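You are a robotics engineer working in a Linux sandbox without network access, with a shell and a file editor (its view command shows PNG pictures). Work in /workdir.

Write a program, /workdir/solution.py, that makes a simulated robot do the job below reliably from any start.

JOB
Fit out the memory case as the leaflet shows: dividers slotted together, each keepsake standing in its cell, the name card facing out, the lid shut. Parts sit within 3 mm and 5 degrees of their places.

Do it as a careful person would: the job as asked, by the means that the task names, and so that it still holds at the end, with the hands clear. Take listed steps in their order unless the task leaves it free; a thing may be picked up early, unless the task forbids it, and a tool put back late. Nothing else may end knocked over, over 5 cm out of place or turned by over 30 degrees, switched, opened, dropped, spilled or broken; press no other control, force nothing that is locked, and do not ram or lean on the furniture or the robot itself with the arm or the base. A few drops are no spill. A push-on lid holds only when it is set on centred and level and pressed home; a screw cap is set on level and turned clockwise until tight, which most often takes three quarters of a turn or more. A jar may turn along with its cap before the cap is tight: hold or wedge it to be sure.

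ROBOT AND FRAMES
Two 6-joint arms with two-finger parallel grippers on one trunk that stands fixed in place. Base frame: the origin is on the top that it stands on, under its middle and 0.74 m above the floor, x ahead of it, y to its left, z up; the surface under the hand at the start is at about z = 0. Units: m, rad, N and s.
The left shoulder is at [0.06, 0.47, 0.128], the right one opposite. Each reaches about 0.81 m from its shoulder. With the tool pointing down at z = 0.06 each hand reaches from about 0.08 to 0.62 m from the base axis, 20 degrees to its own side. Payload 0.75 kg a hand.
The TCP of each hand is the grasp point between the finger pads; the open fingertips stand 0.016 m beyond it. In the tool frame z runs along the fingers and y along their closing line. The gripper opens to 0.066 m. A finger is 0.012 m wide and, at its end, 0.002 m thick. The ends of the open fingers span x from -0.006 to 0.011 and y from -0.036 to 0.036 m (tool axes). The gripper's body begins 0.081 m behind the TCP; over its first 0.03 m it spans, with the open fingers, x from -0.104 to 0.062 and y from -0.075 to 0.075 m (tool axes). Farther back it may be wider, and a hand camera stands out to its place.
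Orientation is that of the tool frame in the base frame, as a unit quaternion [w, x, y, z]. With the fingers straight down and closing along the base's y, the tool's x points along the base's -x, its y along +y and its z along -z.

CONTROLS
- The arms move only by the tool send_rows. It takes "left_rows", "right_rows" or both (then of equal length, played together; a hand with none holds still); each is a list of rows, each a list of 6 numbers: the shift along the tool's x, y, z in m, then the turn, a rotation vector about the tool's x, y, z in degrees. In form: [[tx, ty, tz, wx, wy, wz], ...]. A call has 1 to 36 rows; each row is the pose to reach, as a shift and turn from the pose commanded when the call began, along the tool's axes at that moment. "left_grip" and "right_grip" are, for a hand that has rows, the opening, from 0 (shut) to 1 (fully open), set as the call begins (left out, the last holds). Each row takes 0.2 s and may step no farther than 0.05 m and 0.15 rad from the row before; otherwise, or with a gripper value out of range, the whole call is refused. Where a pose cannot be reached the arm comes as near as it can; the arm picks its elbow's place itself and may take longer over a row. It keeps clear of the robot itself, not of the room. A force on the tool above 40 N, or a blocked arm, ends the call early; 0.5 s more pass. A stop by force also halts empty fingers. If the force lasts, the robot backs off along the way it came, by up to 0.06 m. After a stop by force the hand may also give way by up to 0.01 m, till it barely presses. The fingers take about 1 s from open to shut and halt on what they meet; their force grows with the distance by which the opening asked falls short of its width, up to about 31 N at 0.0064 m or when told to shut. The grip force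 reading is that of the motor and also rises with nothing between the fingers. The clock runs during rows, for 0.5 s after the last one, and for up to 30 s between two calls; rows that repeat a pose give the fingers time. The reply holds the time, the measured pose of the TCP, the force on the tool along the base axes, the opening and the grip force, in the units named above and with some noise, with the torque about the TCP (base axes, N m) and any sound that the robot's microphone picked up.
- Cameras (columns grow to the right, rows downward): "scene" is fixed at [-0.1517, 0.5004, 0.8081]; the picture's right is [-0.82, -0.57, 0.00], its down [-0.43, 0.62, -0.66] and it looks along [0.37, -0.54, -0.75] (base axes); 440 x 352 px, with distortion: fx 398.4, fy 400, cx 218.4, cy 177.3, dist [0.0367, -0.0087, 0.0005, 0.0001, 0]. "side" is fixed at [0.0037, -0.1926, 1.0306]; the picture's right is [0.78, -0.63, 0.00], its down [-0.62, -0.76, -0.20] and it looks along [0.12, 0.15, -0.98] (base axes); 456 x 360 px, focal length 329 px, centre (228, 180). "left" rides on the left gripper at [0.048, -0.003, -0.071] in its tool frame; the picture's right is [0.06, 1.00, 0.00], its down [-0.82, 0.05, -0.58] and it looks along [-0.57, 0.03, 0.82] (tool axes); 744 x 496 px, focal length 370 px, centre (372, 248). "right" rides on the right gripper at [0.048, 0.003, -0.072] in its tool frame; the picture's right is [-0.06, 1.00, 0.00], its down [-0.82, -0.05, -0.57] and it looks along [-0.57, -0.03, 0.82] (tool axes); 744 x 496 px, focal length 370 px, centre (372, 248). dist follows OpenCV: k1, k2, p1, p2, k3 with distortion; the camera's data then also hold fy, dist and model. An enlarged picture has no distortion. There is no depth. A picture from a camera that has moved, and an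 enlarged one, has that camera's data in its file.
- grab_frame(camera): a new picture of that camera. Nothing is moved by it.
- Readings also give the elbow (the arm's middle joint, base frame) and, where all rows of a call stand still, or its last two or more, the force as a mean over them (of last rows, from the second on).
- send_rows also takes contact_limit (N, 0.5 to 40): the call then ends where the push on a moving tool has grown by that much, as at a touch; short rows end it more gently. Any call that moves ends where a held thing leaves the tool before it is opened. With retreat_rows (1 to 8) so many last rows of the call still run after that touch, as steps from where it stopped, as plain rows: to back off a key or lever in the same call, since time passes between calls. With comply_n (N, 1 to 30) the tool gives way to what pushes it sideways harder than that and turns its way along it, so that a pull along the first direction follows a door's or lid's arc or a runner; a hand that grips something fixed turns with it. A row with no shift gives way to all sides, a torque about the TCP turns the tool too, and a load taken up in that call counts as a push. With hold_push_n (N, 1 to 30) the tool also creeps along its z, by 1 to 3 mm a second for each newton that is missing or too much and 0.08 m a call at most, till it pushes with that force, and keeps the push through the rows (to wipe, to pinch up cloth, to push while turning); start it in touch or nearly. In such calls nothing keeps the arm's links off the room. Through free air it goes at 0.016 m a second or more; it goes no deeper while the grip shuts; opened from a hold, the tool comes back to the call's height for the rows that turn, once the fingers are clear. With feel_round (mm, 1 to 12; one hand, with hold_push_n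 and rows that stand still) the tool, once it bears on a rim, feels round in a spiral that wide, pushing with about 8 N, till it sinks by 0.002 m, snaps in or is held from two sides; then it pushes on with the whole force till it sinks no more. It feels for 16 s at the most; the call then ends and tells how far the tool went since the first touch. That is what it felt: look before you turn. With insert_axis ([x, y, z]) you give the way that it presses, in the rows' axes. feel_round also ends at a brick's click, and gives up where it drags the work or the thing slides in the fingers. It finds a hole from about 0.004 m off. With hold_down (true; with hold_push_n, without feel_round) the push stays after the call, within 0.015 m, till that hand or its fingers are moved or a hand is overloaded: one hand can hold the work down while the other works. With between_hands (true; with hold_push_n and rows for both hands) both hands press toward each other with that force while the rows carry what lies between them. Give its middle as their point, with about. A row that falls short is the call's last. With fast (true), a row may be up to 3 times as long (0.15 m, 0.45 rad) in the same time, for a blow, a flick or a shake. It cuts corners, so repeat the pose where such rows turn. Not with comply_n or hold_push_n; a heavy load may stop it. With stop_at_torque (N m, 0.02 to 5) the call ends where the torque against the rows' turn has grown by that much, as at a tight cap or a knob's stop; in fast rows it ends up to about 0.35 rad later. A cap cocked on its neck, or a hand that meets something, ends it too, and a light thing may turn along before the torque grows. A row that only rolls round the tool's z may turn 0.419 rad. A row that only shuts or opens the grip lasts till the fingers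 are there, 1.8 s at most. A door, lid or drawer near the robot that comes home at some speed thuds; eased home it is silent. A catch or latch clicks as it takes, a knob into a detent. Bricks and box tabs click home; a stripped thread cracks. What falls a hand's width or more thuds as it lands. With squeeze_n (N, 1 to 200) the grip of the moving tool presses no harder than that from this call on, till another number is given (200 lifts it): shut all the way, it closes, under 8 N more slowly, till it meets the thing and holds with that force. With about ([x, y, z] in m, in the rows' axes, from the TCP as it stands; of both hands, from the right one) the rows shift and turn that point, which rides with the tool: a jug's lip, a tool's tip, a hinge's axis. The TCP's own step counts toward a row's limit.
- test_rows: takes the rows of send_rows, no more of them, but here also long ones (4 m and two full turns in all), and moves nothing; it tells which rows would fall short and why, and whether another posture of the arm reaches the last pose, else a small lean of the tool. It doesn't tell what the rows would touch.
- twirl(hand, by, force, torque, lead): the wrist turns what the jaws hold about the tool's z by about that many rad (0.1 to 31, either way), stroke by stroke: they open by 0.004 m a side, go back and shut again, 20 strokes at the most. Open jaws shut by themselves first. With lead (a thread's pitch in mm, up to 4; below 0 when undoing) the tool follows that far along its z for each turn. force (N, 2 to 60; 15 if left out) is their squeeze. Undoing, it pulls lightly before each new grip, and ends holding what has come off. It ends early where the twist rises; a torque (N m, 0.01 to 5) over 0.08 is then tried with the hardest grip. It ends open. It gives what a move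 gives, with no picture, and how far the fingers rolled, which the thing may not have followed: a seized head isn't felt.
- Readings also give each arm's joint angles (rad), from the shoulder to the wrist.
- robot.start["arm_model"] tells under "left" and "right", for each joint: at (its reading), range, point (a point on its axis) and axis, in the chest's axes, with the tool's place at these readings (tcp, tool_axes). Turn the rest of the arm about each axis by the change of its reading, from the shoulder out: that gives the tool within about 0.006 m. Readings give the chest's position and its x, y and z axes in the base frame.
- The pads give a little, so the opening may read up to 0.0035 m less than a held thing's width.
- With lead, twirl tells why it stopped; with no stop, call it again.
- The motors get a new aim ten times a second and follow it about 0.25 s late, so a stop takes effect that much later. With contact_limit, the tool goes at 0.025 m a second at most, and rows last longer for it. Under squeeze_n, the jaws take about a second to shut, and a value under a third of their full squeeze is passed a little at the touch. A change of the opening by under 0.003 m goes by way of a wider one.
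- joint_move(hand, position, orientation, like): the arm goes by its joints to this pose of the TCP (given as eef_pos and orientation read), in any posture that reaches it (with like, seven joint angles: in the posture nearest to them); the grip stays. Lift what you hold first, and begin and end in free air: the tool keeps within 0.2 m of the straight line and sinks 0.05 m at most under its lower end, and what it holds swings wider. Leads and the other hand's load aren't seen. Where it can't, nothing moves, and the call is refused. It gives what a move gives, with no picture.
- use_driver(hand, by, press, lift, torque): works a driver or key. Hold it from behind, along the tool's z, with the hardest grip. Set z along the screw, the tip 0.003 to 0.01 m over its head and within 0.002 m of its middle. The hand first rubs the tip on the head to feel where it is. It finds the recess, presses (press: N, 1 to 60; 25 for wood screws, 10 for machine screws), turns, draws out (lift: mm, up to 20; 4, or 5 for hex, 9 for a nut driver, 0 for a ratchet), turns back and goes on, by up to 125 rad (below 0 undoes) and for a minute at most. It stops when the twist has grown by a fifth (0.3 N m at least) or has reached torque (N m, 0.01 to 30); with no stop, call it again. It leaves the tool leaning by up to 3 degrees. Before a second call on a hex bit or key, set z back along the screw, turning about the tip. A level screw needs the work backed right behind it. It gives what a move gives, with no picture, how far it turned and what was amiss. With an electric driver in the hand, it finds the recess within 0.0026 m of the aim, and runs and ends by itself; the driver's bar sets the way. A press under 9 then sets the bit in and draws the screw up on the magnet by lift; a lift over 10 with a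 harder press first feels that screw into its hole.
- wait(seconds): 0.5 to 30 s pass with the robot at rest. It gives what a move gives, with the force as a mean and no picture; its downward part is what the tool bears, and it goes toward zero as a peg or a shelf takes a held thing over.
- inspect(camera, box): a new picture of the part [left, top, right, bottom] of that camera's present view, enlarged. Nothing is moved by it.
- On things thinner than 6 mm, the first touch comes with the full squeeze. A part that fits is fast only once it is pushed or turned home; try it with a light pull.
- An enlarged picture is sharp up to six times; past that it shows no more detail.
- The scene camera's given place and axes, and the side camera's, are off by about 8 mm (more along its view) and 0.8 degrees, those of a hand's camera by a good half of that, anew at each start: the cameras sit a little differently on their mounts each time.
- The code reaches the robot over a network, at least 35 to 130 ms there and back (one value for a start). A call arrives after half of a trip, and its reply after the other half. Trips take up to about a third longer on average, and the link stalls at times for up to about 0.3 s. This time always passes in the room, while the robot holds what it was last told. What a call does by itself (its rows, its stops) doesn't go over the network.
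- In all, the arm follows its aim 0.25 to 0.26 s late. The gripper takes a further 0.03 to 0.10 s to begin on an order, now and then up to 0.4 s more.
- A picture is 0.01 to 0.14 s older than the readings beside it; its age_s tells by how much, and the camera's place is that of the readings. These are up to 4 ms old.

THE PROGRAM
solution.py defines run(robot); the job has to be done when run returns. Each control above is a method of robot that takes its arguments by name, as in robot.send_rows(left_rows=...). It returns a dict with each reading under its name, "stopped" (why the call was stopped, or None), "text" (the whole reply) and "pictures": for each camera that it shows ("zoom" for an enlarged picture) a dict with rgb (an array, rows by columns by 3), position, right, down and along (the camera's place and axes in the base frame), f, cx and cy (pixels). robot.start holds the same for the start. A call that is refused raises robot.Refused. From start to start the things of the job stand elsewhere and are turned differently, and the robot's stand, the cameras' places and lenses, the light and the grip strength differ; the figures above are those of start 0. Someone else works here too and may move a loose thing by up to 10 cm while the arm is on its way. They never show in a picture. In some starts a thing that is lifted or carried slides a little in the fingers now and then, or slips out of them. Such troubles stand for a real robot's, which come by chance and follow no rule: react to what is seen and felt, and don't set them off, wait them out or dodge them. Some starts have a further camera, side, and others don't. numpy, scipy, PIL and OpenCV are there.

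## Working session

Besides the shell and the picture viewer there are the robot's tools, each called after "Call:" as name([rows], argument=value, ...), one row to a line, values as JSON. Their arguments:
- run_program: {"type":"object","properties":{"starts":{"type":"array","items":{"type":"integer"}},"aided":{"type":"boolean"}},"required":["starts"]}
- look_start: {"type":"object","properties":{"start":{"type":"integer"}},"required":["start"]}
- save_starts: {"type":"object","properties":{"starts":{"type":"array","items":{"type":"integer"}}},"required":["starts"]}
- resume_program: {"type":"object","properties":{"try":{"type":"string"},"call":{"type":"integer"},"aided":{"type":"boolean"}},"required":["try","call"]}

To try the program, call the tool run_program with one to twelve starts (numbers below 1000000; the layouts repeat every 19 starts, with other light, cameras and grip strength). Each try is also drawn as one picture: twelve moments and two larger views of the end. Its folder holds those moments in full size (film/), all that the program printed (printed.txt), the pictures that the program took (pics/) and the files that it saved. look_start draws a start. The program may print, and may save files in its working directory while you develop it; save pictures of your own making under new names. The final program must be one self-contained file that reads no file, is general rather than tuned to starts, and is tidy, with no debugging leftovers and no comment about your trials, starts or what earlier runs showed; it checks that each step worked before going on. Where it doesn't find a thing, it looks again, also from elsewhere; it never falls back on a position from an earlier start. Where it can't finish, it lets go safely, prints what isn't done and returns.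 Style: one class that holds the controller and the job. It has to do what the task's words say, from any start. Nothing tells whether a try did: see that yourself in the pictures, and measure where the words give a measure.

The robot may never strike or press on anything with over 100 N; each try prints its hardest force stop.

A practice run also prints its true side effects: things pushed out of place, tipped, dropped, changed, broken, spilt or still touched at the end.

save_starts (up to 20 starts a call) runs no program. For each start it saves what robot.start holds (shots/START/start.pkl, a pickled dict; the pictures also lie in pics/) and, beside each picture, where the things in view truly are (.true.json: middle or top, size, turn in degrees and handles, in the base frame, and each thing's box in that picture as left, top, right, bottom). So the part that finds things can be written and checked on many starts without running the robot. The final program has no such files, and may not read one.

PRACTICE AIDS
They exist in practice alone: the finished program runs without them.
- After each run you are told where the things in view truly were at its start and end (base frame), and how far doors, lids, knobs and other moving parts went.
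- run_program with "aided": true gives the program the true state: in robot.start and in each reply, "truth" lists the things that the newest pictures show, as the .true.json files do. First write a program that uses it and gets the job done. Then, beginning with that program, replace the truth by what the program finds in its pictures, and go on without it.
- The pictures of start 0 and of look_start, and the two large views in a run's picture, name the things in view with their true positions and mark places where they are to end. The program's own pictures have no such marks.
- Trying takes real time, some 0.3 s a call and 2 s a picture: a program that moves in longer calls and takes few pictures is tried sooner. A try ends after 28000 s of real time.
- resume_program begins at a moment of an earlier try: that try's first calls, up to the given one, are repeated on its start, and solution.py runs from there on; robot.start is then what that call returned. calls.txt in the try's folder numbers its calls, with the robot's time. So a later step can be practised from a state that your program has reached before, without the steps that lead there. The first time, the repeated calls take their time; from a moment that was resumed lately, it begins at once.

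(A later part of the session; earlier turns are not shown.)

```bash
cd /workdir && cat src/45_things.py src/47_take.py
```

```text
    # ------------------------------------------------------------ finding loose things

    @staticmethod
    def tones(rgb):
        """Log brightness, log red to green and log blue to green."""
        r, g, b = np.moveaxis(np.log(rgb + 8), -1, 0)
        return np.stack([np.log((rgb.mean(-1) + 8) / 200), r - g, b - g], -1).astype(np.float32)

    def patch(self, view, ignore, around=None):
        """The view, or its part round a point, at about a pixel and a half to the millimetre, with what the model expects there."""
        corner, size, scale = np.zeros(2), view.size, 0.7
        if around is not None:
            uv, depth = self.project(view, around)
            scale, size = min(1.6 / MM * depth / view.f, 1), np.full(2, 0.1 * view.f / max(depth, 0.05))
            corner = uv - size / 2
        uv = corner + np.stack(np.meshgrid(*[np.arange(int(n * scale)) / scale for n in size]), -1)
        part = NS(T=view.T, f=view.f * scale, centre=(view.centre - corner) * scale)
        tones = self.tones(self.read_at(cv2.GaussianBlur(view.rgb, (0, 0), 0.45 / scale), uv)) - self.arms[view.camera].tint
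        detail = np.abs(tones[..., 0] - cv2.GaussianBlur(tones[..., 0], (0, 0), 1.6))
        part.tones = np.dstack([tones, np.log(cv2.medianBlur(cv2.medianBlur(detail, 5), 5) + 0.01)])
        rays = self.rays(view, uv[::2, ::2] + 0.5 / scale)
        depth, _, colour = self.cast(view.T[:3, 3], rays.reshape(-1, 3), ignore)
        model = np.c_[self.tones(colour), np.minimum(depth, 9)].astype(np.float32).reshape(*rays.shape[:2], 4)
        model = model.repeat(2, 0).repeat(2, 1)[:len(uv), :uv.shape[1]]
        part.expected, part.depth = model[..., :3], model[..., 3] * (self.read_at(view.fingers, uv, 1) == 0)
        odds, lit = self.paint_odds(part), LIT if self.fallen.keys() & set(ignore) else {}
        part.odds = [np.maximum(odds[paint], odds[lit.get(paint, paint)]) for paint in PAINTS]
        return part

    def white_balance(self, view):
        """Learns a camera's colour cast and brightness from the mat."""
        part = self.patch(view, [])
        mat = (np.abs(part.expected - self.tones(np.array(MAT))).max(2) < 0.01) & (part.depth > 0)
        self.arms[view.camera].tint += np.median((part.tones[..., :3] - part.expected)[mat], axis=0)

    @staticmethod
    def paint_odds(part):
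        """For each paint, the log odds that a pixel shows it and not what the model expects."""
        def density(off, width):
            return 0.025 / np.prod(width, -1) * (1 + ((off / width) ** 2).sum(-1) / 6) ** -5
        plain = 0
        for move in ((0, 0), (2, 0), (-2, 0), (0, 2), (0, -2)):
            off = part.tones - np.dstack([np.roll(part.expected, move, (0, 1)) - [0.1, 0, 0], np.full(part.depth.shape, -3.6)])
            hue = 0.04 + 0.025 * np.maximum(-part.tones[..., 0], 0)
            plain = np.maximum(plain, density(off, np.dstack([np.where(off[..., 0] < 0, 0.6, 0.35), hue, hue, 0.8 + 0 * hue])))
        return {paint: np.clip(np.log((density(part.tones - mean, np.array(width)) + 0.08) / (plain + 0.08)), -3, 3).astype(np.float32)
                for paint, (mean, width) in PAINTS.items()}

    def likeness(self, part, form, poses, fine=True):
        """For each pose of a thing: its paints' odds summed over the area that shows, that area, and the area with nothing in the way."""
        surface, R, p = form.fine if fine else form.rough, poses[:, :3, :3], poses[:, None, :3, 3]
        sight = (part.T[:3, 3] - p) @ R - surface.points
        sight /= np.linalg.norm(sight, axis=2, keepdims=True)
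        area = np.maximum(np.einsum("nmk,mk->nm", sight, surface.normals), 0) / MM ** 2
        if fine and form.radius:
            Q = surface.points + sight.mean(0) * np.array([1, 2, 4, 6, 9, 13])[:, None, None] * MM
            area *= (np.linalg.norm(Q[..., :2], axis=2) > np.interp(Q[..., 2], *form.outline.T[::-1], 0, 0) - 0.2 * MM).all(0)
        uv, depth = self.project(part, surface.points @ R.transpose(0, 2, 1) + p)
        shown = area * (cv2.remap(part.depth, uv.astype(np.float32), None, cv2.INTER_NEAREST) > depth - 3 * MM)
        total = sum((self.read_at(part.odds[k], uv[:, surface.paint == k]) * shown[:, surface.paint == k]).sum(1)
                    for k in set(surface.paint))
        return total, shown.sum(1), area.sum(1)

    def standing(self, form, X):
        """Poses of a keepsake that stands at x, y on the board. Right at the mat's edge it leans if the third number is positive."""
        x, y = X[:, :2].T / MM
        out = np.array([MAT_X[0] - x, x - MAT_X[1], MAT_Y[0] - y, y - MAT_Y[1]])
        off_mat = out.max(0) > np.where(X[:, 2] > 0, -5, 3)
        z, tilt = (np.interp(out.max(0) * MM, form.leaning[:, 0], form.leaning[:, k]) for k in (1, 2))
        axis = np.array([[0, -1, 0], [0, 1, 0], [1, 0, 0], [-1, 0, 0]])[out.argmax(0)]
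        poses = np.tile(np.eye(4), (len(X), 1, 1))
        poses[:, :3, :3] = Rotation.from_rotvec(axis * (tilt * off_mat)[:, None]).as_matrix()
        poses[:, :3, 3] = np.c_[X[:, :2], np.where(off_mat, z, np.where((abs(x) < 80) & (abs(y) < 110), FLOOR_Z, MAT_Z) * MM)]
        return self.bodies["board"].T @ poses

    def best_numbers(self, score, mean, width):
        """Searches round mean for the numbers that score best, roughly at first."""
        for step in range(8):
            X = mean + self.random.standard_normal((300 if step < 2 else 50, len(mean))) * width
            elite = X[np.argsort(-score(X, step >= 2))[:8]]
            mean, width = elite.mean(0), 1.1 * elite.std(0) + 0.3 * np.array(width)
        middle, best = score(np.array([mean, elite[0]]), True)
        return mean if middle > 0.99 * best else elite[0]

    def evidence(self, part, name, T, least):
        """How well a picture bears out a thing at T, for each square millimetre of it; 0 if it is not there."""
        form, nearby = FORMS[name], T[None].repeat(150, 0)
        total, shown, whole = (value[0] for value in self.likeness(part, form, T[None]))
        nearby[:, :2, 3] += self.random.normal(0, 3 * MM, (150, 2))
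        rivals = [self.likeness(part, other, nearby, False)[0].max() for other, _ in KEEPSAKES.values() if other is not form]
        return total / shown if total > max(least * max(shown, 240), 1.03 * max(rivals)) and shown > 0.4 * whole else 0

    def fit_standing(self, part, name, near):
        """The standing pose near a point that fits the picture best."""
        form, start = FORMS[name], np.r_[apply(inv(self.bodies["board"].T), near)[:2], 0]
        best = self.best_numbers(lambda X, fine: self.likeness(part, form, self.standing(form, X), fine)[0], start, [3.5 * MM, 3.5 * MM, 1])
        return self.standing(form, best[None])[0]

    def relief(self, name, near):
        """A map, by the millimetre, of how high everything but the named thing stands round a point."""
        size = int(2 * np.linalg.norm(FORMS[name].half) / MM) + 40
        corner = near[:2] - size * MM
        rays = np.c_[corner + np.mgrid[:2 * size, :2 * size][::-1].reshape(2, -1).T * MM, np.full(4 * size ** 2, -100)]
        depth = [self.cast(np.array([0, 0, 100]), some, [name, "leaflet", *KEEPSAKES])[0] for some in np.array_split(rays, size // 10)]
        top = (100 - 100 * np.concatenate(depth)).reshape(2 * size, -1).astype(np.float32)
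        for body in (body for other, body in self.bodies.items() if other != name and other in KEEPSAKES):
            P = apply(body.T, body.shape.fine.points)
            for step in np.ndindex(2, 2):
                np.maximum.at(top, tuple(np.clip((P[:, :2] - corner) // MM + step, 0, 2 * size - 1).astype(int).T[::-1]), P[:, 2])
        return NS(top=cv2.erode(top, np.ones((3, 3))), corner=corner)

    @staticmethod
    def dropped(form, relief, places, R):
        """The poses of a thing that is turned by R and let down onto a relief, its middle over the given places."""
        P = (form.rough.points - form.middle) @ R.transpose(0, 2, 1)
        cells = ((P[..., :2] + places[:, None] - relief.corner) / MM).astype(np.float32)
        poses = np.tile(np.eye(4), (len(R), 1, 1))
        poses[:, :3, :3] = R
        poses[:, :3, 3] = np.c_[places, (cv2.remap(relief.top, cells, None, cv2.INTER_NEAREST) - P[..., 2]).max(1)] - R @ form.middle
        return poses

    @staticmethod
    def swing(form, poses, T):
        """The angles by which poses are turned from T; a round thing's turn about its own axis does not count."""
        cosine = poses[..., :3, 2] @ T[:3, 2] if form.radius else ((poses[..., :3, :3] * T[:3, :3]).sum((-1, -2)) - 1) / 2
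        return np.arccos(np.clip(cosine, -1, 1))

    def merit(self, part, form, poses, near, before, fine=True):
        """How well poses near a point fit the picture. Low poses and those like the one before are likelier."""
        middle, eye = poses[:, :3] @ [*form.middle, 1], part.T[:3, 3]
        doubt = 3 * middle[:, 2] + 0.02 * self.swing(form, poses, before)
        return self.likeness(part, form, poses, fine)[0] * np.exp(-doubt) * ((near - eye) ** 2).sum() / ((middle - eye) ** 2).sum(1)

    def fit_fallen(self, part, name, near, before):
        """The pose, any way up, of a thing that rests near a point."""
        form, relief, eye, count = FORMS[name], self.relief(name, near), part.T[:3, 3], 3000

        def score(poses, fine):
            return self.merit(part, form, poses, near, before, fine)

        def refined(T):
            def poses_of(X):
                return self.dropped(form, relief, X[:, :2], T[:3, :3] @ Rotation.from_rotvec(X[:, 2:]).as_matrix())
            turns = 5 * MM / np.sqrt(form.half @ form.half - form.half ** 2) * [1, 1, not form.radius]
            best = self.best_numbers(lambda X, fine: score(poses_of(X), fine), np.r_[apply(T, form.middle)[:2], 0, 0, 0],
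                                     np.r_[4 * MM, 4 * MM, turns])
            return poses_of(best[None])[0]

        def best_of(poses):
            return max(poses, key=lambda T: score(T[None], True)[0])
        angles = self.random.normal(0, [99, 0.12 * (not form.radius), 0.1], (count, 3))
        angles[:, 2] += self.random.integers(8, size=count) * np.pi / 4 * (form is not LID)
        R = Rotation.from_euler("ZXY", angles).as_matrix()
        on_ray = near + np.outer(self.random.uniform(-0.03, 0.03, count), near - eye) / np.linalg.norm(near - eye)
        inside = (self.random.choice(form.rough.points, count) - form.middle) * (0.6 if form.radius else 1)
        poses = self.dropped(form, relief, (on_ray - np.einsum("nij,nj->ni", R, inside))[:, :2], R)
        scores, seeds = np.concatenate([score(some, False) for some in np.split(poses, 10)]), []
        if scores.max() < 200:
            return poses[scores.argmax()]
        for _ in range(6):
            seeds.append(poses[scores.argmax()])
            scores[self.swing(form, poses, seeds[-1]) < 30 * DEG] = -np.inf
        T = best_of(map(refined, seeds))
        flips = np.pi * np.eye(4, 3)[[1, 3] if form.radius else [3] if form is LID else [0, 1, 2, 3]]
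        return best_of(refined(T @ pose(form.middle) @ turn(flip) @ pose(-form.middle)) for flip in flips)

    def fit_keepsake(self, part, name, near, before=np.eye(4)):
        """The pose of a keepsake near a point: standing, unless quite another one fits the picture better."""
        form, T = FORMS[name], self.fit_standing(part, name, near)
        total, shown, _ = self.likeness(part, form, T[None])
        if name in self.fallen or total < 1.8 * shown:
            other = self.fit_fallen(part, name, near, before)
            stands, lies = self.merit(part, form, np.array([T, other]), near, before)
            unlike = self.swing(form, other, T) > 20 * DEG or other[2, 3] > T[2, 3] + 8 * MM
            if unlike and lies > max(stands, 0) * (1.03 if name in self.fallen else 1.2):
                return other
        return T

    def spot(self, view, names):
        """Looks for the named things anywhere in a view; those that it shows become bodies."""
        if "lid" in names and "lid" not in self.fallen:
            self.spot_lid(view)
        part = self.patch(view, names)
        for name in (name for name in names if name in KEEPSAKES or name in self.fallen):
            hint = cv2.GaussianBlur(np.max([part.odds[k] for k in set(FORMS[name].fine.paint)], 0) * (part.depth > 0), (0, 0), 4)
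            for near in (self.fallen_places if name in self.fallen else self.standing_places)(view, part, name, hint):
                close = self.patch(view, [name], near) if name in KEEPSAKES else part
                if name in self.fallen:
                    T = (self.fit_keepsake if name in KEEPSAKES else self.fit_fallen)(close, name, near, self.fallen[name])
                else:
                    T = self.fit_standing(close, name, near)
                if self.evidence(close, name, T, 0.85) and self.confirm(view, name, T):
                    break

    def standing_places(self, view, part, name, hint):
        """The places in a view that look most like a standing keepsake."""
        form = FORMS[name]
        X = np.array(np.meshgrid(np.arange(-330, 400, 5), np.arange(-550, 550, 5), 1)).reshape(3, -1).T * MM
        X = X[self.in_sight(view, apply(self.bodies["board"].T, X * [1, 1, 20]))]
        if not len(X):
            return
        poses = np.unique(self.standing(form, np.vstack([X, X * [1, 1, -1]])), axis=0)
        uv = self.project(part, poses[:, :3, 3] + form.middle)[0]
        poses = poses[np.argsort(-self.read_at(hint, uv[None], -3)[0])[:1500]]
        total = self.likeness(part, form, poses, fine=False)[0]
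        for _ in range(4):
            if total.max() > 250:
                near = poses[total.argmax(), :3, 3]
                total[np.linalg.norm(poses[:, :3, 3] - near, axis=1) < 0.025] = 0
                yield near + form.middle

    def fallen_places(self, view, part, name, hint):
        """The places in a view that have the most of a fallen thing's paints, the nearer to where it fell the better."""
        rays = self.rays(part, np.dstack(np.meshgrid(*map(np.arange, hint.shape[::-1]))))
        P = view.T[:3, 3] + rays * (part.depth - 0.015)[..., None]
        hint = hint * np.exp(-np.linalg.norm((P - self.fallen[name][:3, 3])[..., :2], axis=2) / 0.3) * (P[..., 2] < 0.07) * (part.depth < 0.45)
        for _ in range(5):
            if hint.max() > 0.4:
                near = P[np.unravel_index(hint.argmax(), hint.shape)]
                hint[np.linalg.norm(np.cross(P - view.T[:3, 3], near - view.T[:3, 3]), axis=2) < 0.025 * part.depth] = 0
                yield near

    @staticmethod
    def loose_doubt(form, T):
        return spread(1.5, np.minimum(2 * MM / DEG / np.sqrt(form.half @ form.half - form.half ** 2), 4), T)

    def confirm(self, view, name, T):
        """Makes a thing a body at T, unless it would be inside another or behind the robot, or its edges do not show."""
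        form, middle = FORMS[name], apply(T, FORMS[name].middle)
        if self.room(np.c_[np.linspace(middle, view.T[:3, 3], 40), np.zeros(40)], self.bodies) < 0:
            return False
        self.add_body(name, form, T, doubt=self.loose_doubt(form, T))
        if form.radius:
            good = name in self.fallen or not self.on_lid(T) and self.room(np.array([[*middle, form.radius - 7 * MM]]), [name, "board"]) > 0
        else:
            good = self.shows(self.match(view, {name: self.bodies[name].doubt}, [name])[1][name], 0.55)
        if not good:
            del self.bodies[name]
        elif name in self.fallen and name in KEEPSAKES:  # it may have pushed those next to it
            for other in (self.bodies[n] for n in self.seated() if n in KEEPSAKES):
                other.seat = other.seat if np.linalg.norm(other.T[:2, 3] - middle[:2]) > 0.045 else None
        return good

    def lose(self, name):
        """Forgets where a thing is, and which way up."""
        self.fallen[name] = self.bodies.pop(name).T

    def sight(self, hand, name):
        """Measures a loose thing from close by. Returns how far it is from where it was thought to be."""
        body, form, before = self.bodies[name], FORMS[name], self.bodies[name].T
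        middle = apply(before, form.middle)
        if name in KEEPSAKES:
            view = self.look(hand)
            part = self.patch(view, [name], middle)
            T = self.fit_keepsake(part, name, middle, before)
            body.T = swung(before, T[:3, 3], T[:3, 2])
            seen = self.evidence(part, name, T, 0.2)
        else:
            view = self.look(hand, {name: body.doubt})
            seen = self.shows(view.support[name], *((0.75, 30) if name == "lid" else (0.5,)))
        if seen:
            return np.linalg.norm(apply(body.T, form.middle) - middle) + 0.015 * self.swing(form, body.T, before)
        del self.bodies[name]
        self.spot(view, [name])
        self.find(name, before)
        return np.inf

    def in_sight(self, view, P, T=None):
        """Which points lie near enough in the open part of a view."""
        uv, depth = self.project(view, P, T)
        clear = cv2.dilate(view.fingers, np.ones((25, 25), np.uint8), borderValue=1)
        near = np.linalg.norm(P - (view.T if T is None else T)[:3, 3], axis=1) < 0.42
        return (self.read_at(clear, uv[None], 1)[0] == 0) & (depth > 0.02) & near

    def find(self, name, before=None):
        """Looks for a thing, first round where it was before: standing as it should, and then any way up."""
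        if name not in self.fallen and self.explore([name], 0 if name in PARTS else 8, before):
            self.fallen[name] = self.bodies["board"].T if before is None else before
        if self.explore([name], 24, self.fallen.get(name) if before is None else before):
            raise Trouble(f"the {name} is nowhere to be seen")

    def explore(self, names, looks, near=None):
        """Looks over the table, each time where least has been seen, until the named things are found. Returns the rest."""
        def missing():
            return [name for name in names if name not in self.bodies]
        if not missing():
            return []
        ground = np.array(np.meshgrid(np.arange(-280, 301, 20), np.arange(-440, 421, 20), 20)).reshape(3, -1).T * MM
        ground = apply(self.bodies["board"].T, ground)
        unseen = np.array([self.room(np.array([[*p, 0]]), ["case", "lid", *KEEPSAKES]) > 0 for p in ground], float)
        if near is not None:
            unseen *= np.exp(-np.linalg.norm((ground - near[:3, 3])[:, :2], axis=1) / 0.06)
        places, covers = [], []
        for hand, arm in self.arms.items():
            view, side = self.hand_view(hand, self.robot.start["pictures"][hand]), -np.sign(arm.point[0, 1])
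            view.fingers = self.finger_pixels(view, FULL_OPEN)
            for bearing, radius, yaw, pitch in itertools.product(range(0, 101, 20), (0.28, 0.38, 0.48), (-40, 0, 40), (-25, -8)):
                p = np.r_[arm.point[0, :2], 0.21] + rot([0, 0, side * bearing * DEG]) @ [radius, 0, 0]
                places.append((hand, tool(p, side * bearing + yaw, pitch)))
                covers.append(self.in_sight(view, ground, places[-1][1] @ arm.mount))
        covers = np.array(covers, float)
        while missing() and looks and covers.any():
            parked = np.array([self.is_parked(hand) for hand, _ in places])
            best = (covers @ unseen * np.where(parked, 0.5, 1)).argmax()
            hand, T = places[best]
            cover, covers[best] = covers[best].copy(), 0
            q = self.posture(hand, T)
            if q is None or self.room(self.hull(hand, T, q, FULL_OPEN)) < 0.02:
                continue
            try:
                self.park(OTHER[hand])
                self.travel(hand, T)
            except Trouble:
                continue
            view, looks = self.look(hand), looks - 1
            self.spot(view, missing())
            eye = view.T[:3, 3]
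            unseen *= 1 - 0.4 * cover
            unseen[self.in_sight(view, ground) & (self.cast(eye, ground - eye)[0] > 0.96)] *= 0.1
        return missing()


    # ------------------------------------------------------------ taking things

    def come_over(self, name, planner):
        """Brings a hand over a loose thing, anew if the thing turns out to be elsewhere. Returns the plan for it."""
        for slack in (1, 1, 1.3, 1.6, 2, 2.5):
            self.find(name)
            plan = planner(name)
            self.park(OTHER[plan.hand])
            self.travel(plan.hand, self.bodies[name].T @ plan.take @ at(0, 0, -HOVER), CARRY_HEIGHT)
            if self.sight(plan.hand, name) < 6 * MM * slack:
                self.move(plan.hand, self.bodies[name].T @ plan.take @ at(0, 0, -30))
                self.settle(plan.hand, self.bodies[name].T @ plan.take @ at(0, 0, -30), 2 * MM)
                if self.sight(plan.hand, name) < 3 * MM * slack:
                    return plan
        raise Trouble(f"the {name} is never where it was seen")

    def opening_for(self, name, T, width):
        """How wide the fingers may open round a thing of that width, with the tool at T."""
        widths = np.minimum(width + np.array([13, 10, 8, 6, 4.5]) * MM, FULL_OPEN)
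        rooms = np.array([self.room(self.gripper_hull(T, w), [name]) for w in widths])
        return widths[rooms > min(1.5 * MM, rooms[-1] - 0.3 * MM)][0]

    def take(self, hand, name, hold, width, press=0):
        """Takes a thing that is that wide and lifts it off. The fingertips first press so many mm on what it lies on."""
        T = self.bodies[name].T @ hold
        self.set_grip(hand, self.opening_for(name, T, width))
        self.move(hand, T, speed=0.01)
        self.settle(hand, T, tries=3, free=not press)
        if press:
            self.move(hand, T @ at(0, 0, press), speed=0.003, free=False)
        self.take_hold(hand, name, hold, width)
        self.move(hand, raised(self.where(hand), 0.02 if name in PARTS else 0.012), speed=0.007, free=False)

    def off_seat(self, name):
        """How far a thing is from its place in the case."""
        return np.linalg.norm((inv(self.bodies["case"].T @ SEATS[name]) @ self.bodies[name].T)[:3, 3])
```

```bash
cd /workdir && cat src/50_parts.py src/60_keepsakes.py
```

```text
    # ------------------------------------------------------------ dividers and card

    def survey_board(self):
        """Calibrates the hand cameras, finds the board and takes a first fix of both arms on it."""
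        pictures = self.robot.start["pictures"]
        calibrated = {hand: self.calibrate(hand, self.make_view(hand, pictures[hand])) for hand in HANDS}
        board = self.find_board([self.hand_view(camera, picture) if camera in HANDS else self.make_view(camera, picture)
                                 for camera, picture in pictures.items()])
        self.add_body("board", board_shape(), board, sure=True)
        self.add_body("case", case_shape(), board, sure=True, doubt=self.case_play())
        for name, (form, place) in FIXTURES.items():
            self.add_body(name, form, board @ place)
        for name, (form, stand, _) in PARTS.items():
            self.add_body(name, form, board @ stand, sure=True, doubt=spread([0.6, 1, 0.02], [0.02, 0.7, 0.3], board))
        for hand in HANDS:
            side = np.sign(self.arms[hand].point[0, 1])
            for out, bearing in ((0.13, -25), (0.08, -35), (0.18, -15), (0.1, -10)):
                self.travel(hand, self.viewpoint(hand, apply(board, [0, out * side, 0]), bearing * side, 0.08, 0.27, rise=-8))
                if not calibrated[hand]:
                    calibrated[hand] = self.calibrate(hand, self.snap(hand))
                view = self.snap(hand)
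                if self.locate(view, least=0.72):
                    break
            else:
                raise Trouble("the board is not where it seemed to be")
            self.white_balance(view)
            self.spot(view, [name for name in ("lid", *KEEPSAKES) if name not in self.bodies])
            self.park(hand)

    def top_holds(self, name):
        """The ways in which a hand that holds a flat part from above can lower it into its place."""
        form, case = FORMS[name], self.bodies["case"]
        depth, flips = (7.5 * MM, [0]) if form is CARD else (17 * MM, [0, 180])
        for hand, pitch, yaw, flip in itertools.product(HANDS, (0, 8, 14, 20, 26, -8, -14), (90, -90), flips):
            hold, seat = tool((0, 0, form.half[2] - depth), yaw, pitch) @ at(-4, 0, -15), SEATS[name] @ at(0, 0, 0, flip)
            strain = self.strain(hand, [raised(case.T @ seat @ turn([tilt * DEG, 0, 0]) @ hold, up) for tilt in (-3, 3) for up in (0, 0.05)])
            if strain < np.inf:
                yield NS(hand=hand, take=hold, seat=seat, cost=max(pitch, -2 * pitch) / 10, strain=strain, pinch=None)

    def edge_holds(self, name):
        """The ways in which a hand can pinch a flat part that lies on its face, with the fingertips on the ground."""
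        part, form = self.bodies[name], FORMS[name]
        face = turn([0, np.sign(part.T[2, 0]) * np.pi / 2, 0])
        places, yaws = ([0], (0, 180)) if form is CARD else ([58, -58, 47, -47, 68, -68], (90, -90))
        for hand, place, yaw, pitch in itertools.product(HANDS, places, yaws, (0, 12, -12, 24, -24)):
            hold = face @ tool((0, place * MM, -form.half[0]), yaw, pitch) @ at(-4 - pitch / 4, 0, -16)
            width = 2 * form.half[1 if form is CARD else 2]
            spare = min(self.room(self.gripper_hull(part.T @ hold @ at(0, 0, -8), width + 12 * MM), [name]), 5 * MM)
            cost = self.strain(hand, [part.T @ hold @ at(0, 0, -back) for back in (5, HOVER)], width + 5 * MM, [name])
            if cost < np.inf:
                yield NS(hand=hand, take=hold, pinch=width, cost=cost / 2 + abs(pitch) / 8 - spare / (2 * MM))

    def meeting(self, name, giver, taker):
        """A pose in the air at which two hands can both have a flat part, each with its own hold; or None."""
        options = []
        for x, y, yaw, roll in itertools.product((0.3, 0.22), (0, 0.08, -0.08), range(0, 360, 30), (-45, 45)):
            T = tool((x, y, 0.17), yaw, 0, roll) @ inv(taker.take)
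            if max((T @ plan.take)[2, 2] for plan in (giver, taker)) < -0.55:
                cost = sum(self.strain(plan.hand, [T @ plan.take @ at(0, 0, -back) for back in (0, HOVER)], 0.04, [name]) for plan in (giver, taker))
                if cost < np.inf:
                    hulls = [self.hull(plan.hand, T @ plan.take, self.posture(plan.hand, T @ plan.take), 0.04) for plan in (giver, taker)]
                    if self.apart(*(hull[len(FINGER_HULL) * 2:] for hull in hulls)) > 0.015:
                        options.append((cost + 10 * abs(y), len(options), T))
        return min(options)[2] if options else None

    def plan_part(self, name):
        """Which hand takes a flat part and how: from above if it stands, else by its edges, to hand it to the other."""
        part, tops = self.bodies[name], list(self.top_holds(name))
        for plan in tops:
            poses = [part.T @ plan.take @ at(0, 0, -back) for back in (0, HOVER)]
            plan.total = plan.cost + max(plan.strain, self.strain(plan.hand, poses, 0.01, [name]) if part.T[2, 2] > 0.7 else np.inf)
        if min((plan.total for plan in tops), default=np.inf) < np.inf:
            return min(tops, key=lambda plan: plan.total)
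        for plan in sorted(self.edge_holds(name), key=lambda plan: plan.cost)[:12]:
            for plan.taker in sorted((top for top in tops if top.hand != plan.hand), key=lambda top: top.cost + top.strain)[:4]:
                plan.meeting = self.meeting(name, plan, plan.taker)
                if plan.meeting is not None:
                    return plan
        raise Trouble(f"no hand can take the {name} to its place")

    def hand_over(self, name, plan):
        """Picks up a flat part that lies on its face and passes it to the other hand, which takes it from above."""
        part, giver, taker, hold = self.bodies[name], plan.hand, plan.taker.hand, plan.taker.take
        self.take(giver, name, plan.take, plan.pinch, press=3)
        self.travel(giver, plan.meeting @ plan.take, speed=0.025)
        self.look(giver)
        self.travel(taker, part.T @ hold @ at(0, 0, -HOVER))
        for back, doubt in ((25, 4), (0, 1.5)):
            if not self.shows(self.look(taker, {name: spread(doubt, doubt)}).support[name], 0.4):
                raise Trouble(f"the {name} is not seen in the hand")
            part.grasp = inv(self.where(giver)) @ part.T
            self.set_grip(taker, 0.03)
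            self.move(taker, part.T @ hold @ at(0, 0, -back), speed=0.01)
            self.settle(taker, part.T @ hold @ at(0, 0, -back), 1 * MM, 3)
        self.take_hold(taker, name, hold, 2 * part.shape.half[0])
        self.release(giver, plan.pinch + 14 * MM, away=-0.05 * self.where(giver)[:3, 2])
        self.park(giver)

    def watch(self, hand, name, doubt, least=0.6):
        """This hand looks at a part near the case. True if the part was seen."""
        corners = np.array(np.meshgrid([-0.09, 0.09], [-0.12, 0.12], [0.01, 0.07])).reshape(3, -1).T
        view = self.look(hand, {name: doubt}, apply(self.bodies["case"].T, corners))
        return view.located and self.shows(view.support[name], least)

    def measure_part(self, hand, name):
        """Finds a held flat part: its own hand's camera shows its plane, the other one its place in that plane."""
        part, arm = self.bodies[name], self.arms[hand]
        view = self.look(hand)
        if view.located:
            part.T = view.T @ inv(arm.mount) @ part.grasp
            if part.shape is not CARD:
                self.match(view, {name: spread([1, 0.02, 0.02], [0.02, 0.02, 0.7], part.T)}, [name])
        expected = part.T
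        for slack in (1, 3):
            if self.watch(OTHER[hand], name, spread([0.15, 2 * slack, 2 * slack], [2 * slack, 0.1, 0.05], part.T)):
                part.grasp = inv(self.where(hand)) @ part.T
                return
            part.T = expected
        raise Trouble(f"the {name} is not seen in the hand")

    def feet(self, name, seat):
        """How far the two lower corners of a flat part are from their places: sideways, lengthwise and upwards."""
        part = self.bodies[name]
        corners = np.array([[0, s * part.shape.hi[:, 1].max(), part.shape.lo[:, 2].min()] for s in SIGNS])
        return (apply(inv(self.bodies["case"].T @ seat) @ part.T, corners) - corners) / MM

    def holding(self, name, seat, height, along=0, side=0, lean=0):
        """The tool's pose that puts a flat part's lower corners so many mm off their places (one value, or one for each)."""
        part = self.bodies[name]
        length, foot = 2 * part.shape.hi[:, 1].max() / MM, part.shape.lo[:, 2].min()
        height, side = np.ones(2) * height, np.ones(2) * side
        tilt = turn([np.diff(height)[0] / length, lean * DEG, -np.diff(side)[0] / length])
        middle = at(side.mean(), along, height.mean() + foot / MM)
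        return self.bodies["case"].T @ seat @ middle @ tilt @ pose((0, 0, -foot)) @ inv(part.grasp)

    def lower_divider(self, hand, name, seat):
        """Leads a divider past the rim and past the ribs or slots; where it catches, lifts it and tries anew."""
        part = self.bodies[name]
        rim, gate = RIM_Z - FLOOR_Z, 25.3 if part.shape is LONG else 15

        def place(*args, **options):
            return self.holding(name, seat, *args, **options)
        for attempt in range(12):
            self.measure_part(hand, name)
            side, along, height = self.feet(name, seat).T
            s = SIGNS[attempt % 2]
            if height.max() < rim - 2.5:  # the walls tell better than the picture where it is lengthwise
                part.grasp = part.grasp @ at(0, -along.mean(), 0)
            if height.max() >= rim - 2.5:
                slope = -4.5 * s * np.array(SIGNS)
                self.move(hand, place(rim + 8 + slope, -3 * s), speed=0.006)
                self.settle(hand, place(rim + 8 + slope, -3 * s), 1.2 * MM, 3)
                self.move(hand, place(rim + slope, -3 * s), place(rim + slope, 4 * s), place(rim - 6, 4 * s), place(rim - 7),
                          speed=0.003, free=False)
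            elif height.max() > gate - 2.5 or np.abs(side).max() > 4:
                self.move(hand, place(gate + 3), speed=0.005, free=False)
                self.settle(hand, place(gate + 3), 0.6 * MM, 3, free=False)
                sweep = [place(gate - 3 - 3 * k / 6, side=2 * s * np.sin((k + np.array([-0.4, 0.4])) * np.pi / 3)) for k in range(1, 7)]
                self.move(hand, place(gate - 3), *sweep, place(gate - 7), speed=0.0025, free=False)
            elif height.max() > 1.2:
                self.move(hand, place(-3), speed=0.005, free=False)
            else:
                return
        raise Trouble(f"the {name} does not go in")

    def lower_card(self, hand, name, seat):
        """Slides the card down the case's wall until its foot is in the holder, and sets it upright there."""
        mouth = 31.9 - FLOOR_Z

        def place(*args, **options):
            return self.holding(name, seat, *args, lean=-2, **options)
        for attempt in range(7):
            self.measure_part(hand, name)
            side, _, height = self.feet(name, seat).T
            if height.max() < mouth - 2.5 and side.mean() > -2.2:
                self.move(hand, self.holding(name, seat, height.mean(), side=1.5), speed=0.001, free=False)
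                return
            s = SIGNS[attempt % 2]
            self.move(hand, place(max(height.max() + 2, mouth + 5), side=-7), speed=0.006, free=False)
            self.move(hand, place(mouth + 5, side=-5), speed=0.008)
            self.settle(hand, place(mouth + 4, side=-3), 0.8 * MM, 3)
            sweep = [place(mouth - 2 - 0.7 * k, 2.2 * s * np.sin(k * np.pi / 3), 3) for k in range(7)]
            self.move(hand, place(mouth + 3, side=3), *sweep, speed=0.003, free=False)
        raise Trouble(f"the {name} does not go in")

    def watch_place(self, hand, name, avoid):
        """Brings a hand to where it sees a flat part's place in the case."""
        goal = self.bodies["case"].T @ SEATS[name]
        ends = np.array([[0, s * FORMS[name].half[1], z] for s in SIGNS for z in (0, 0.055)])
        self.travel(hand, self.vantage(hand, apply(goal, ends), avoid, goal[:3, 0]))

    def check_seat(self, hand, name, seat):
        """True, and noted as done, if this hand sees a flat part sitting in its place."""
        part, before = self.bodies[name], self.bodies[name].T
        part.T = self.bodies["case"].T @ seat
        if not self.watch(hand, name, spread([0.6, 0.7, 0.7], [0.3, 2, 0.3], part.T), 0.45):
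            part.T = before
        elif np.abs(self.feet(name, seat)).max() < 2.5:
            part.seat, part.sure = seat, part.shape is not CARD
            return True
        self.fallen[name], part.doubt = part.T, self.loose_doubt(part.shape, part.T)
        return False

    def fit_part(self, name):
        self.find(name)
        if self.off_seat(name) < 0.02:
            self.park("right")
            self.watch_place("left", name, [self.present_hull("right")])
            if self.check_seat("left", name, SEATS[name]):
                return
        plan = self.come_over(name, self.plan_part)
        if plan.pinch:
            self.hand_over(name, plan)
            plan = plan.taker
        else:
            self.take(plan.hand, name, plan.take, 2 * FORMS[name].half[0])
        hand, home = plan.hand, self.bodies["case"].T @ plan.seat @ plan.take
        hover = raised(home, 0.049)
        self.travel(hand, hover, height=hover[2, 3] + 0.006, speed=0.025)
        self.watch_place(OTHER[hand], name, [self.hull(hand, T, self.posture(hand, T), 0.02) for T in (hover, home)])
        (self.lower_card if FORMS[name] is CARD else self.lower_divider)(hand, name, plan.seat)
        self.release(hand, 0.016)
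        if not self.check_seat(OTHER[hand], name, plan.seat):
            raise Trouble(f"the {name} does not sit in its place")
    # ------------------------------------------------------------ keepsakes

    def in_case(self, T):
        return (np.abs((inv(self.bodies["case"].T) @ T)[:2, 3]) < [0.084, 0.114]).all()

    def holds(self, form, place, pitch, taking):
        """Ways to have a keepsake in the fingers that keep the gripper off the ground: how awkward each is, and the tool's pose in its frame."""
        inside, height = self.in_case(place), form.tip + 4 * MM if abs(pitch) < 90 else min(form.tip + 4 * MM, form.height - 7 * MM)
        rolls, backs = ([0], [0]) if not inside else (range(-15, 16, 5), [0, 3, 6]) if taking else ([0, -2.5, 2.5, -5, 5], [0])
        for roll, back in itertools.product(rolls, backs):
            first = tool((0, 0, height), 0, pitch, roll) @ at(-3.5, 0, -11 - back)
            for hold in ROUND_TURNS @ first:
                x, y, z = (place @ hold)[:3, :3].T
                askew = inside * max(abs(y @ self.bodies["case"].T[:3, 0]) - 0.26, 0)
                if -0.7 < -x[2] < (0.6 if taking else 0.83) and abs(y[2]) < 0.55 and z[2] < -0.5 and (taking or askew < 0.5):
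                    yield np.arccos(min(-z[2], 1)) / (20 * DEG) + abs(roll) / 6 + back / 2 + (2 if taking else 8) * askew, hold

    def best_hold(self, hand, name, place, pitch, taking):
        """The best of those ways for one hand, with its cost; or None."""
        form, options = FORMS[name], []
        least = form.width + (3 if self.in_case(place) else 9) * MM
        for cost, hold in self.holds(form, place, pitch, taking):
            T = place @ hold
            if self.room(self.gripper_hull(T, least), [name]) > -0.5 * MM:
                spare = min(self.room(self.gripper_hull(T @ at(0, 0, -7), least + 10 * MM), [name]), 8 * MM)
                wrist = abs((heading(T) / DEG - self.bearing(hand, T[:3, 3])) % 360 - 180)
                options.append((cost + wrist / 100 - spare / (4 * MM), len(options), hold))
        for cost, _, hold in sorted(options):
            T = place @ hold
            for P in (T, T @ at(0, 0, -HOVER) if taking else raised(T, 0.03), raised(T, CARRY_HEIGHT - T[2, 3])):
                q = self.posture(hand, P)
                if q is None or self.room(self.hull(hand, P, q, least)[len(FINGER_HULL) * 2:]) < 8 * MM:
                    break
            else:
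                return cost, hold
        return None

    def plan_carry(self, name, takes, goals, pitches):
        """The hand, its two holds and the goal with which a keepsake is best carried to one of the goals; or None."""
        best = None
        for pitch in pitches:
            if best and best.cost < abs(pitch) / 10 - 2.5:
                break
            for hand, goal in itertools.product(HANDS, goals):
                take = takes(hand, pitch)
                put = take and self.best_hold(hand, name, goal, pitch, False)
                if put and (not best or take[0] + put[0] < best.cost):
                    best = NS(cost=take[0] + put[0], hand=hand, take=take[1], put=put[1], goal=goal)
        return best

    def plan_keepsake(self, name):
        """The next leg of a keepsake's way: to its cell, or else to a free spot, where it is set down as upright as can be."""
        form, start, cell = FORMS[name], self.bodies[name].T, self.bodies["case"].T @ SEATS[name]

        def takes_at(place):
            return functools.cache(lambda hand, pitch: self.best_hold(hand, name, place, pitch, True))

        def resting(spot, yaw, tilt):
            T = spot @ at(0, 0, 0, yaw) @ turn([0, tilt * DEG, 0])
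            return raised(T, spot[2, 3] - apply(T, form.fine.points)[:, 2].min())
        takes = takes_at(start)
        plan = self.plan_carry(name, takes, [cell], CELL_PITCHES)
        if plan:
            return plan
        spots = [self.bodies["board"].T @ at(*spot) for spot in FREE_SPOTS]
        spots = [T for T in spots if self.room(np.array([[*T[:2, 3], z, 0] for z in (0.038, 0.05)]), [name, "board"]) > 0.04]
        spots.sort(key=lambda T: np.linalg.norm(T[:3, 3] - start[:3, 3]))
        leads_on = functools.cache(lambda k: self.plan_carry(name, takes_at(spots[k]), [cell], CELL_PITCHES))
        for tilt, (k, spot) in itertools.product((0, 15, 30, 45, 90, 130), enumerate(spots)):
            goals = [resting(spot, yaw, tilt) for yaw in range(0, 360, 30 if tilt else 360)]
            if tilt > 45:
                goals = [T for T in goals if any(self.best_hold(hand, name, T, tilt - 40, True) for hand in HANDS)]
            plan = self.plan_carry(name, takes, goals, SPOT_PITCHES)
            if plan and leads_on(k):
                return plan
        raise Trouble(f"no hand can take the {name} to its cell")

    def put_keepsake(self, hand, name, goal, hold):
        """Sets the held keepsake down at goal; the fingers open only once it bears on the floor."""
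        body, T = self.bodies[name], goal @ hold
        self.travel(hand, raised(T, CARRY_HEIGHT - T[2, 3]), CARRY_HEIGHT, speed=0.028)
        before = self.bodies["case"].T
        self.look(hand)
        if self.in_case(goal):
            goal = self.bodies["case"].T @ inv(before) @ goal
        T[:3, 3] += goal[:3, 3] - (T @ body.grasp)[:3, 3]
        self.move(hand, raised(T, 0.036), speed=0.01)
        self.settle(hand, raised(T, 0.036), 1.5 * MM, 3)
        for _ in range(3):
            self.move(hand, raised(T, 3 * MM), speed=0.007)
            self.settle(hand, raised(T, 3 * MM), 0.8 * MM, 3)
            self.move(hand, raised(T, -1.5 * MM), speed=0.003, free=False)
            if not self.in_case(goal) or np.linalg.norm(delta(self.where(hand), T)[:2]) < 1.1 * MM:
                break
        self.release(hand, self.opening_for(name, self.where(hand), body.shape.width))
        body.T = goal if goal[2, 2] < 0.5 else swung(goal, goal[:3, 3], np.array([0, 0, 1]))

    def stand_keepsake(self, name):
        """Carries a keepsake, again if need be, until it is seen standing in the middle of its cell."""
        def stands():
            body = self.bodies[name]
            if self.off_seat(name) < allowed * MM and body.T[2, 2] > 0.99:
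                body.seat = inv(self.bodies["case"].T) @ body.T
            return body.seat is not None
        for allowed in (1.5, 1.5, 1.7, 1.9, 2.1, 2.3, 2.5, 2.7):
            plan = self.come_over(name, self.plan_keepsake)
            if stands():
                return
            self.take(plan.hand, name, plan.take, FORMS[name].width)
            self.put_keepsake(plan.hand, name, plan.goal, plan.put)
            if self.in_case(plan.goal) and self.sight(plan.hand, name) < np.inf and stands():
                return
        raise Trouble(f"the {name} does not stand in the middle of its cell")
```

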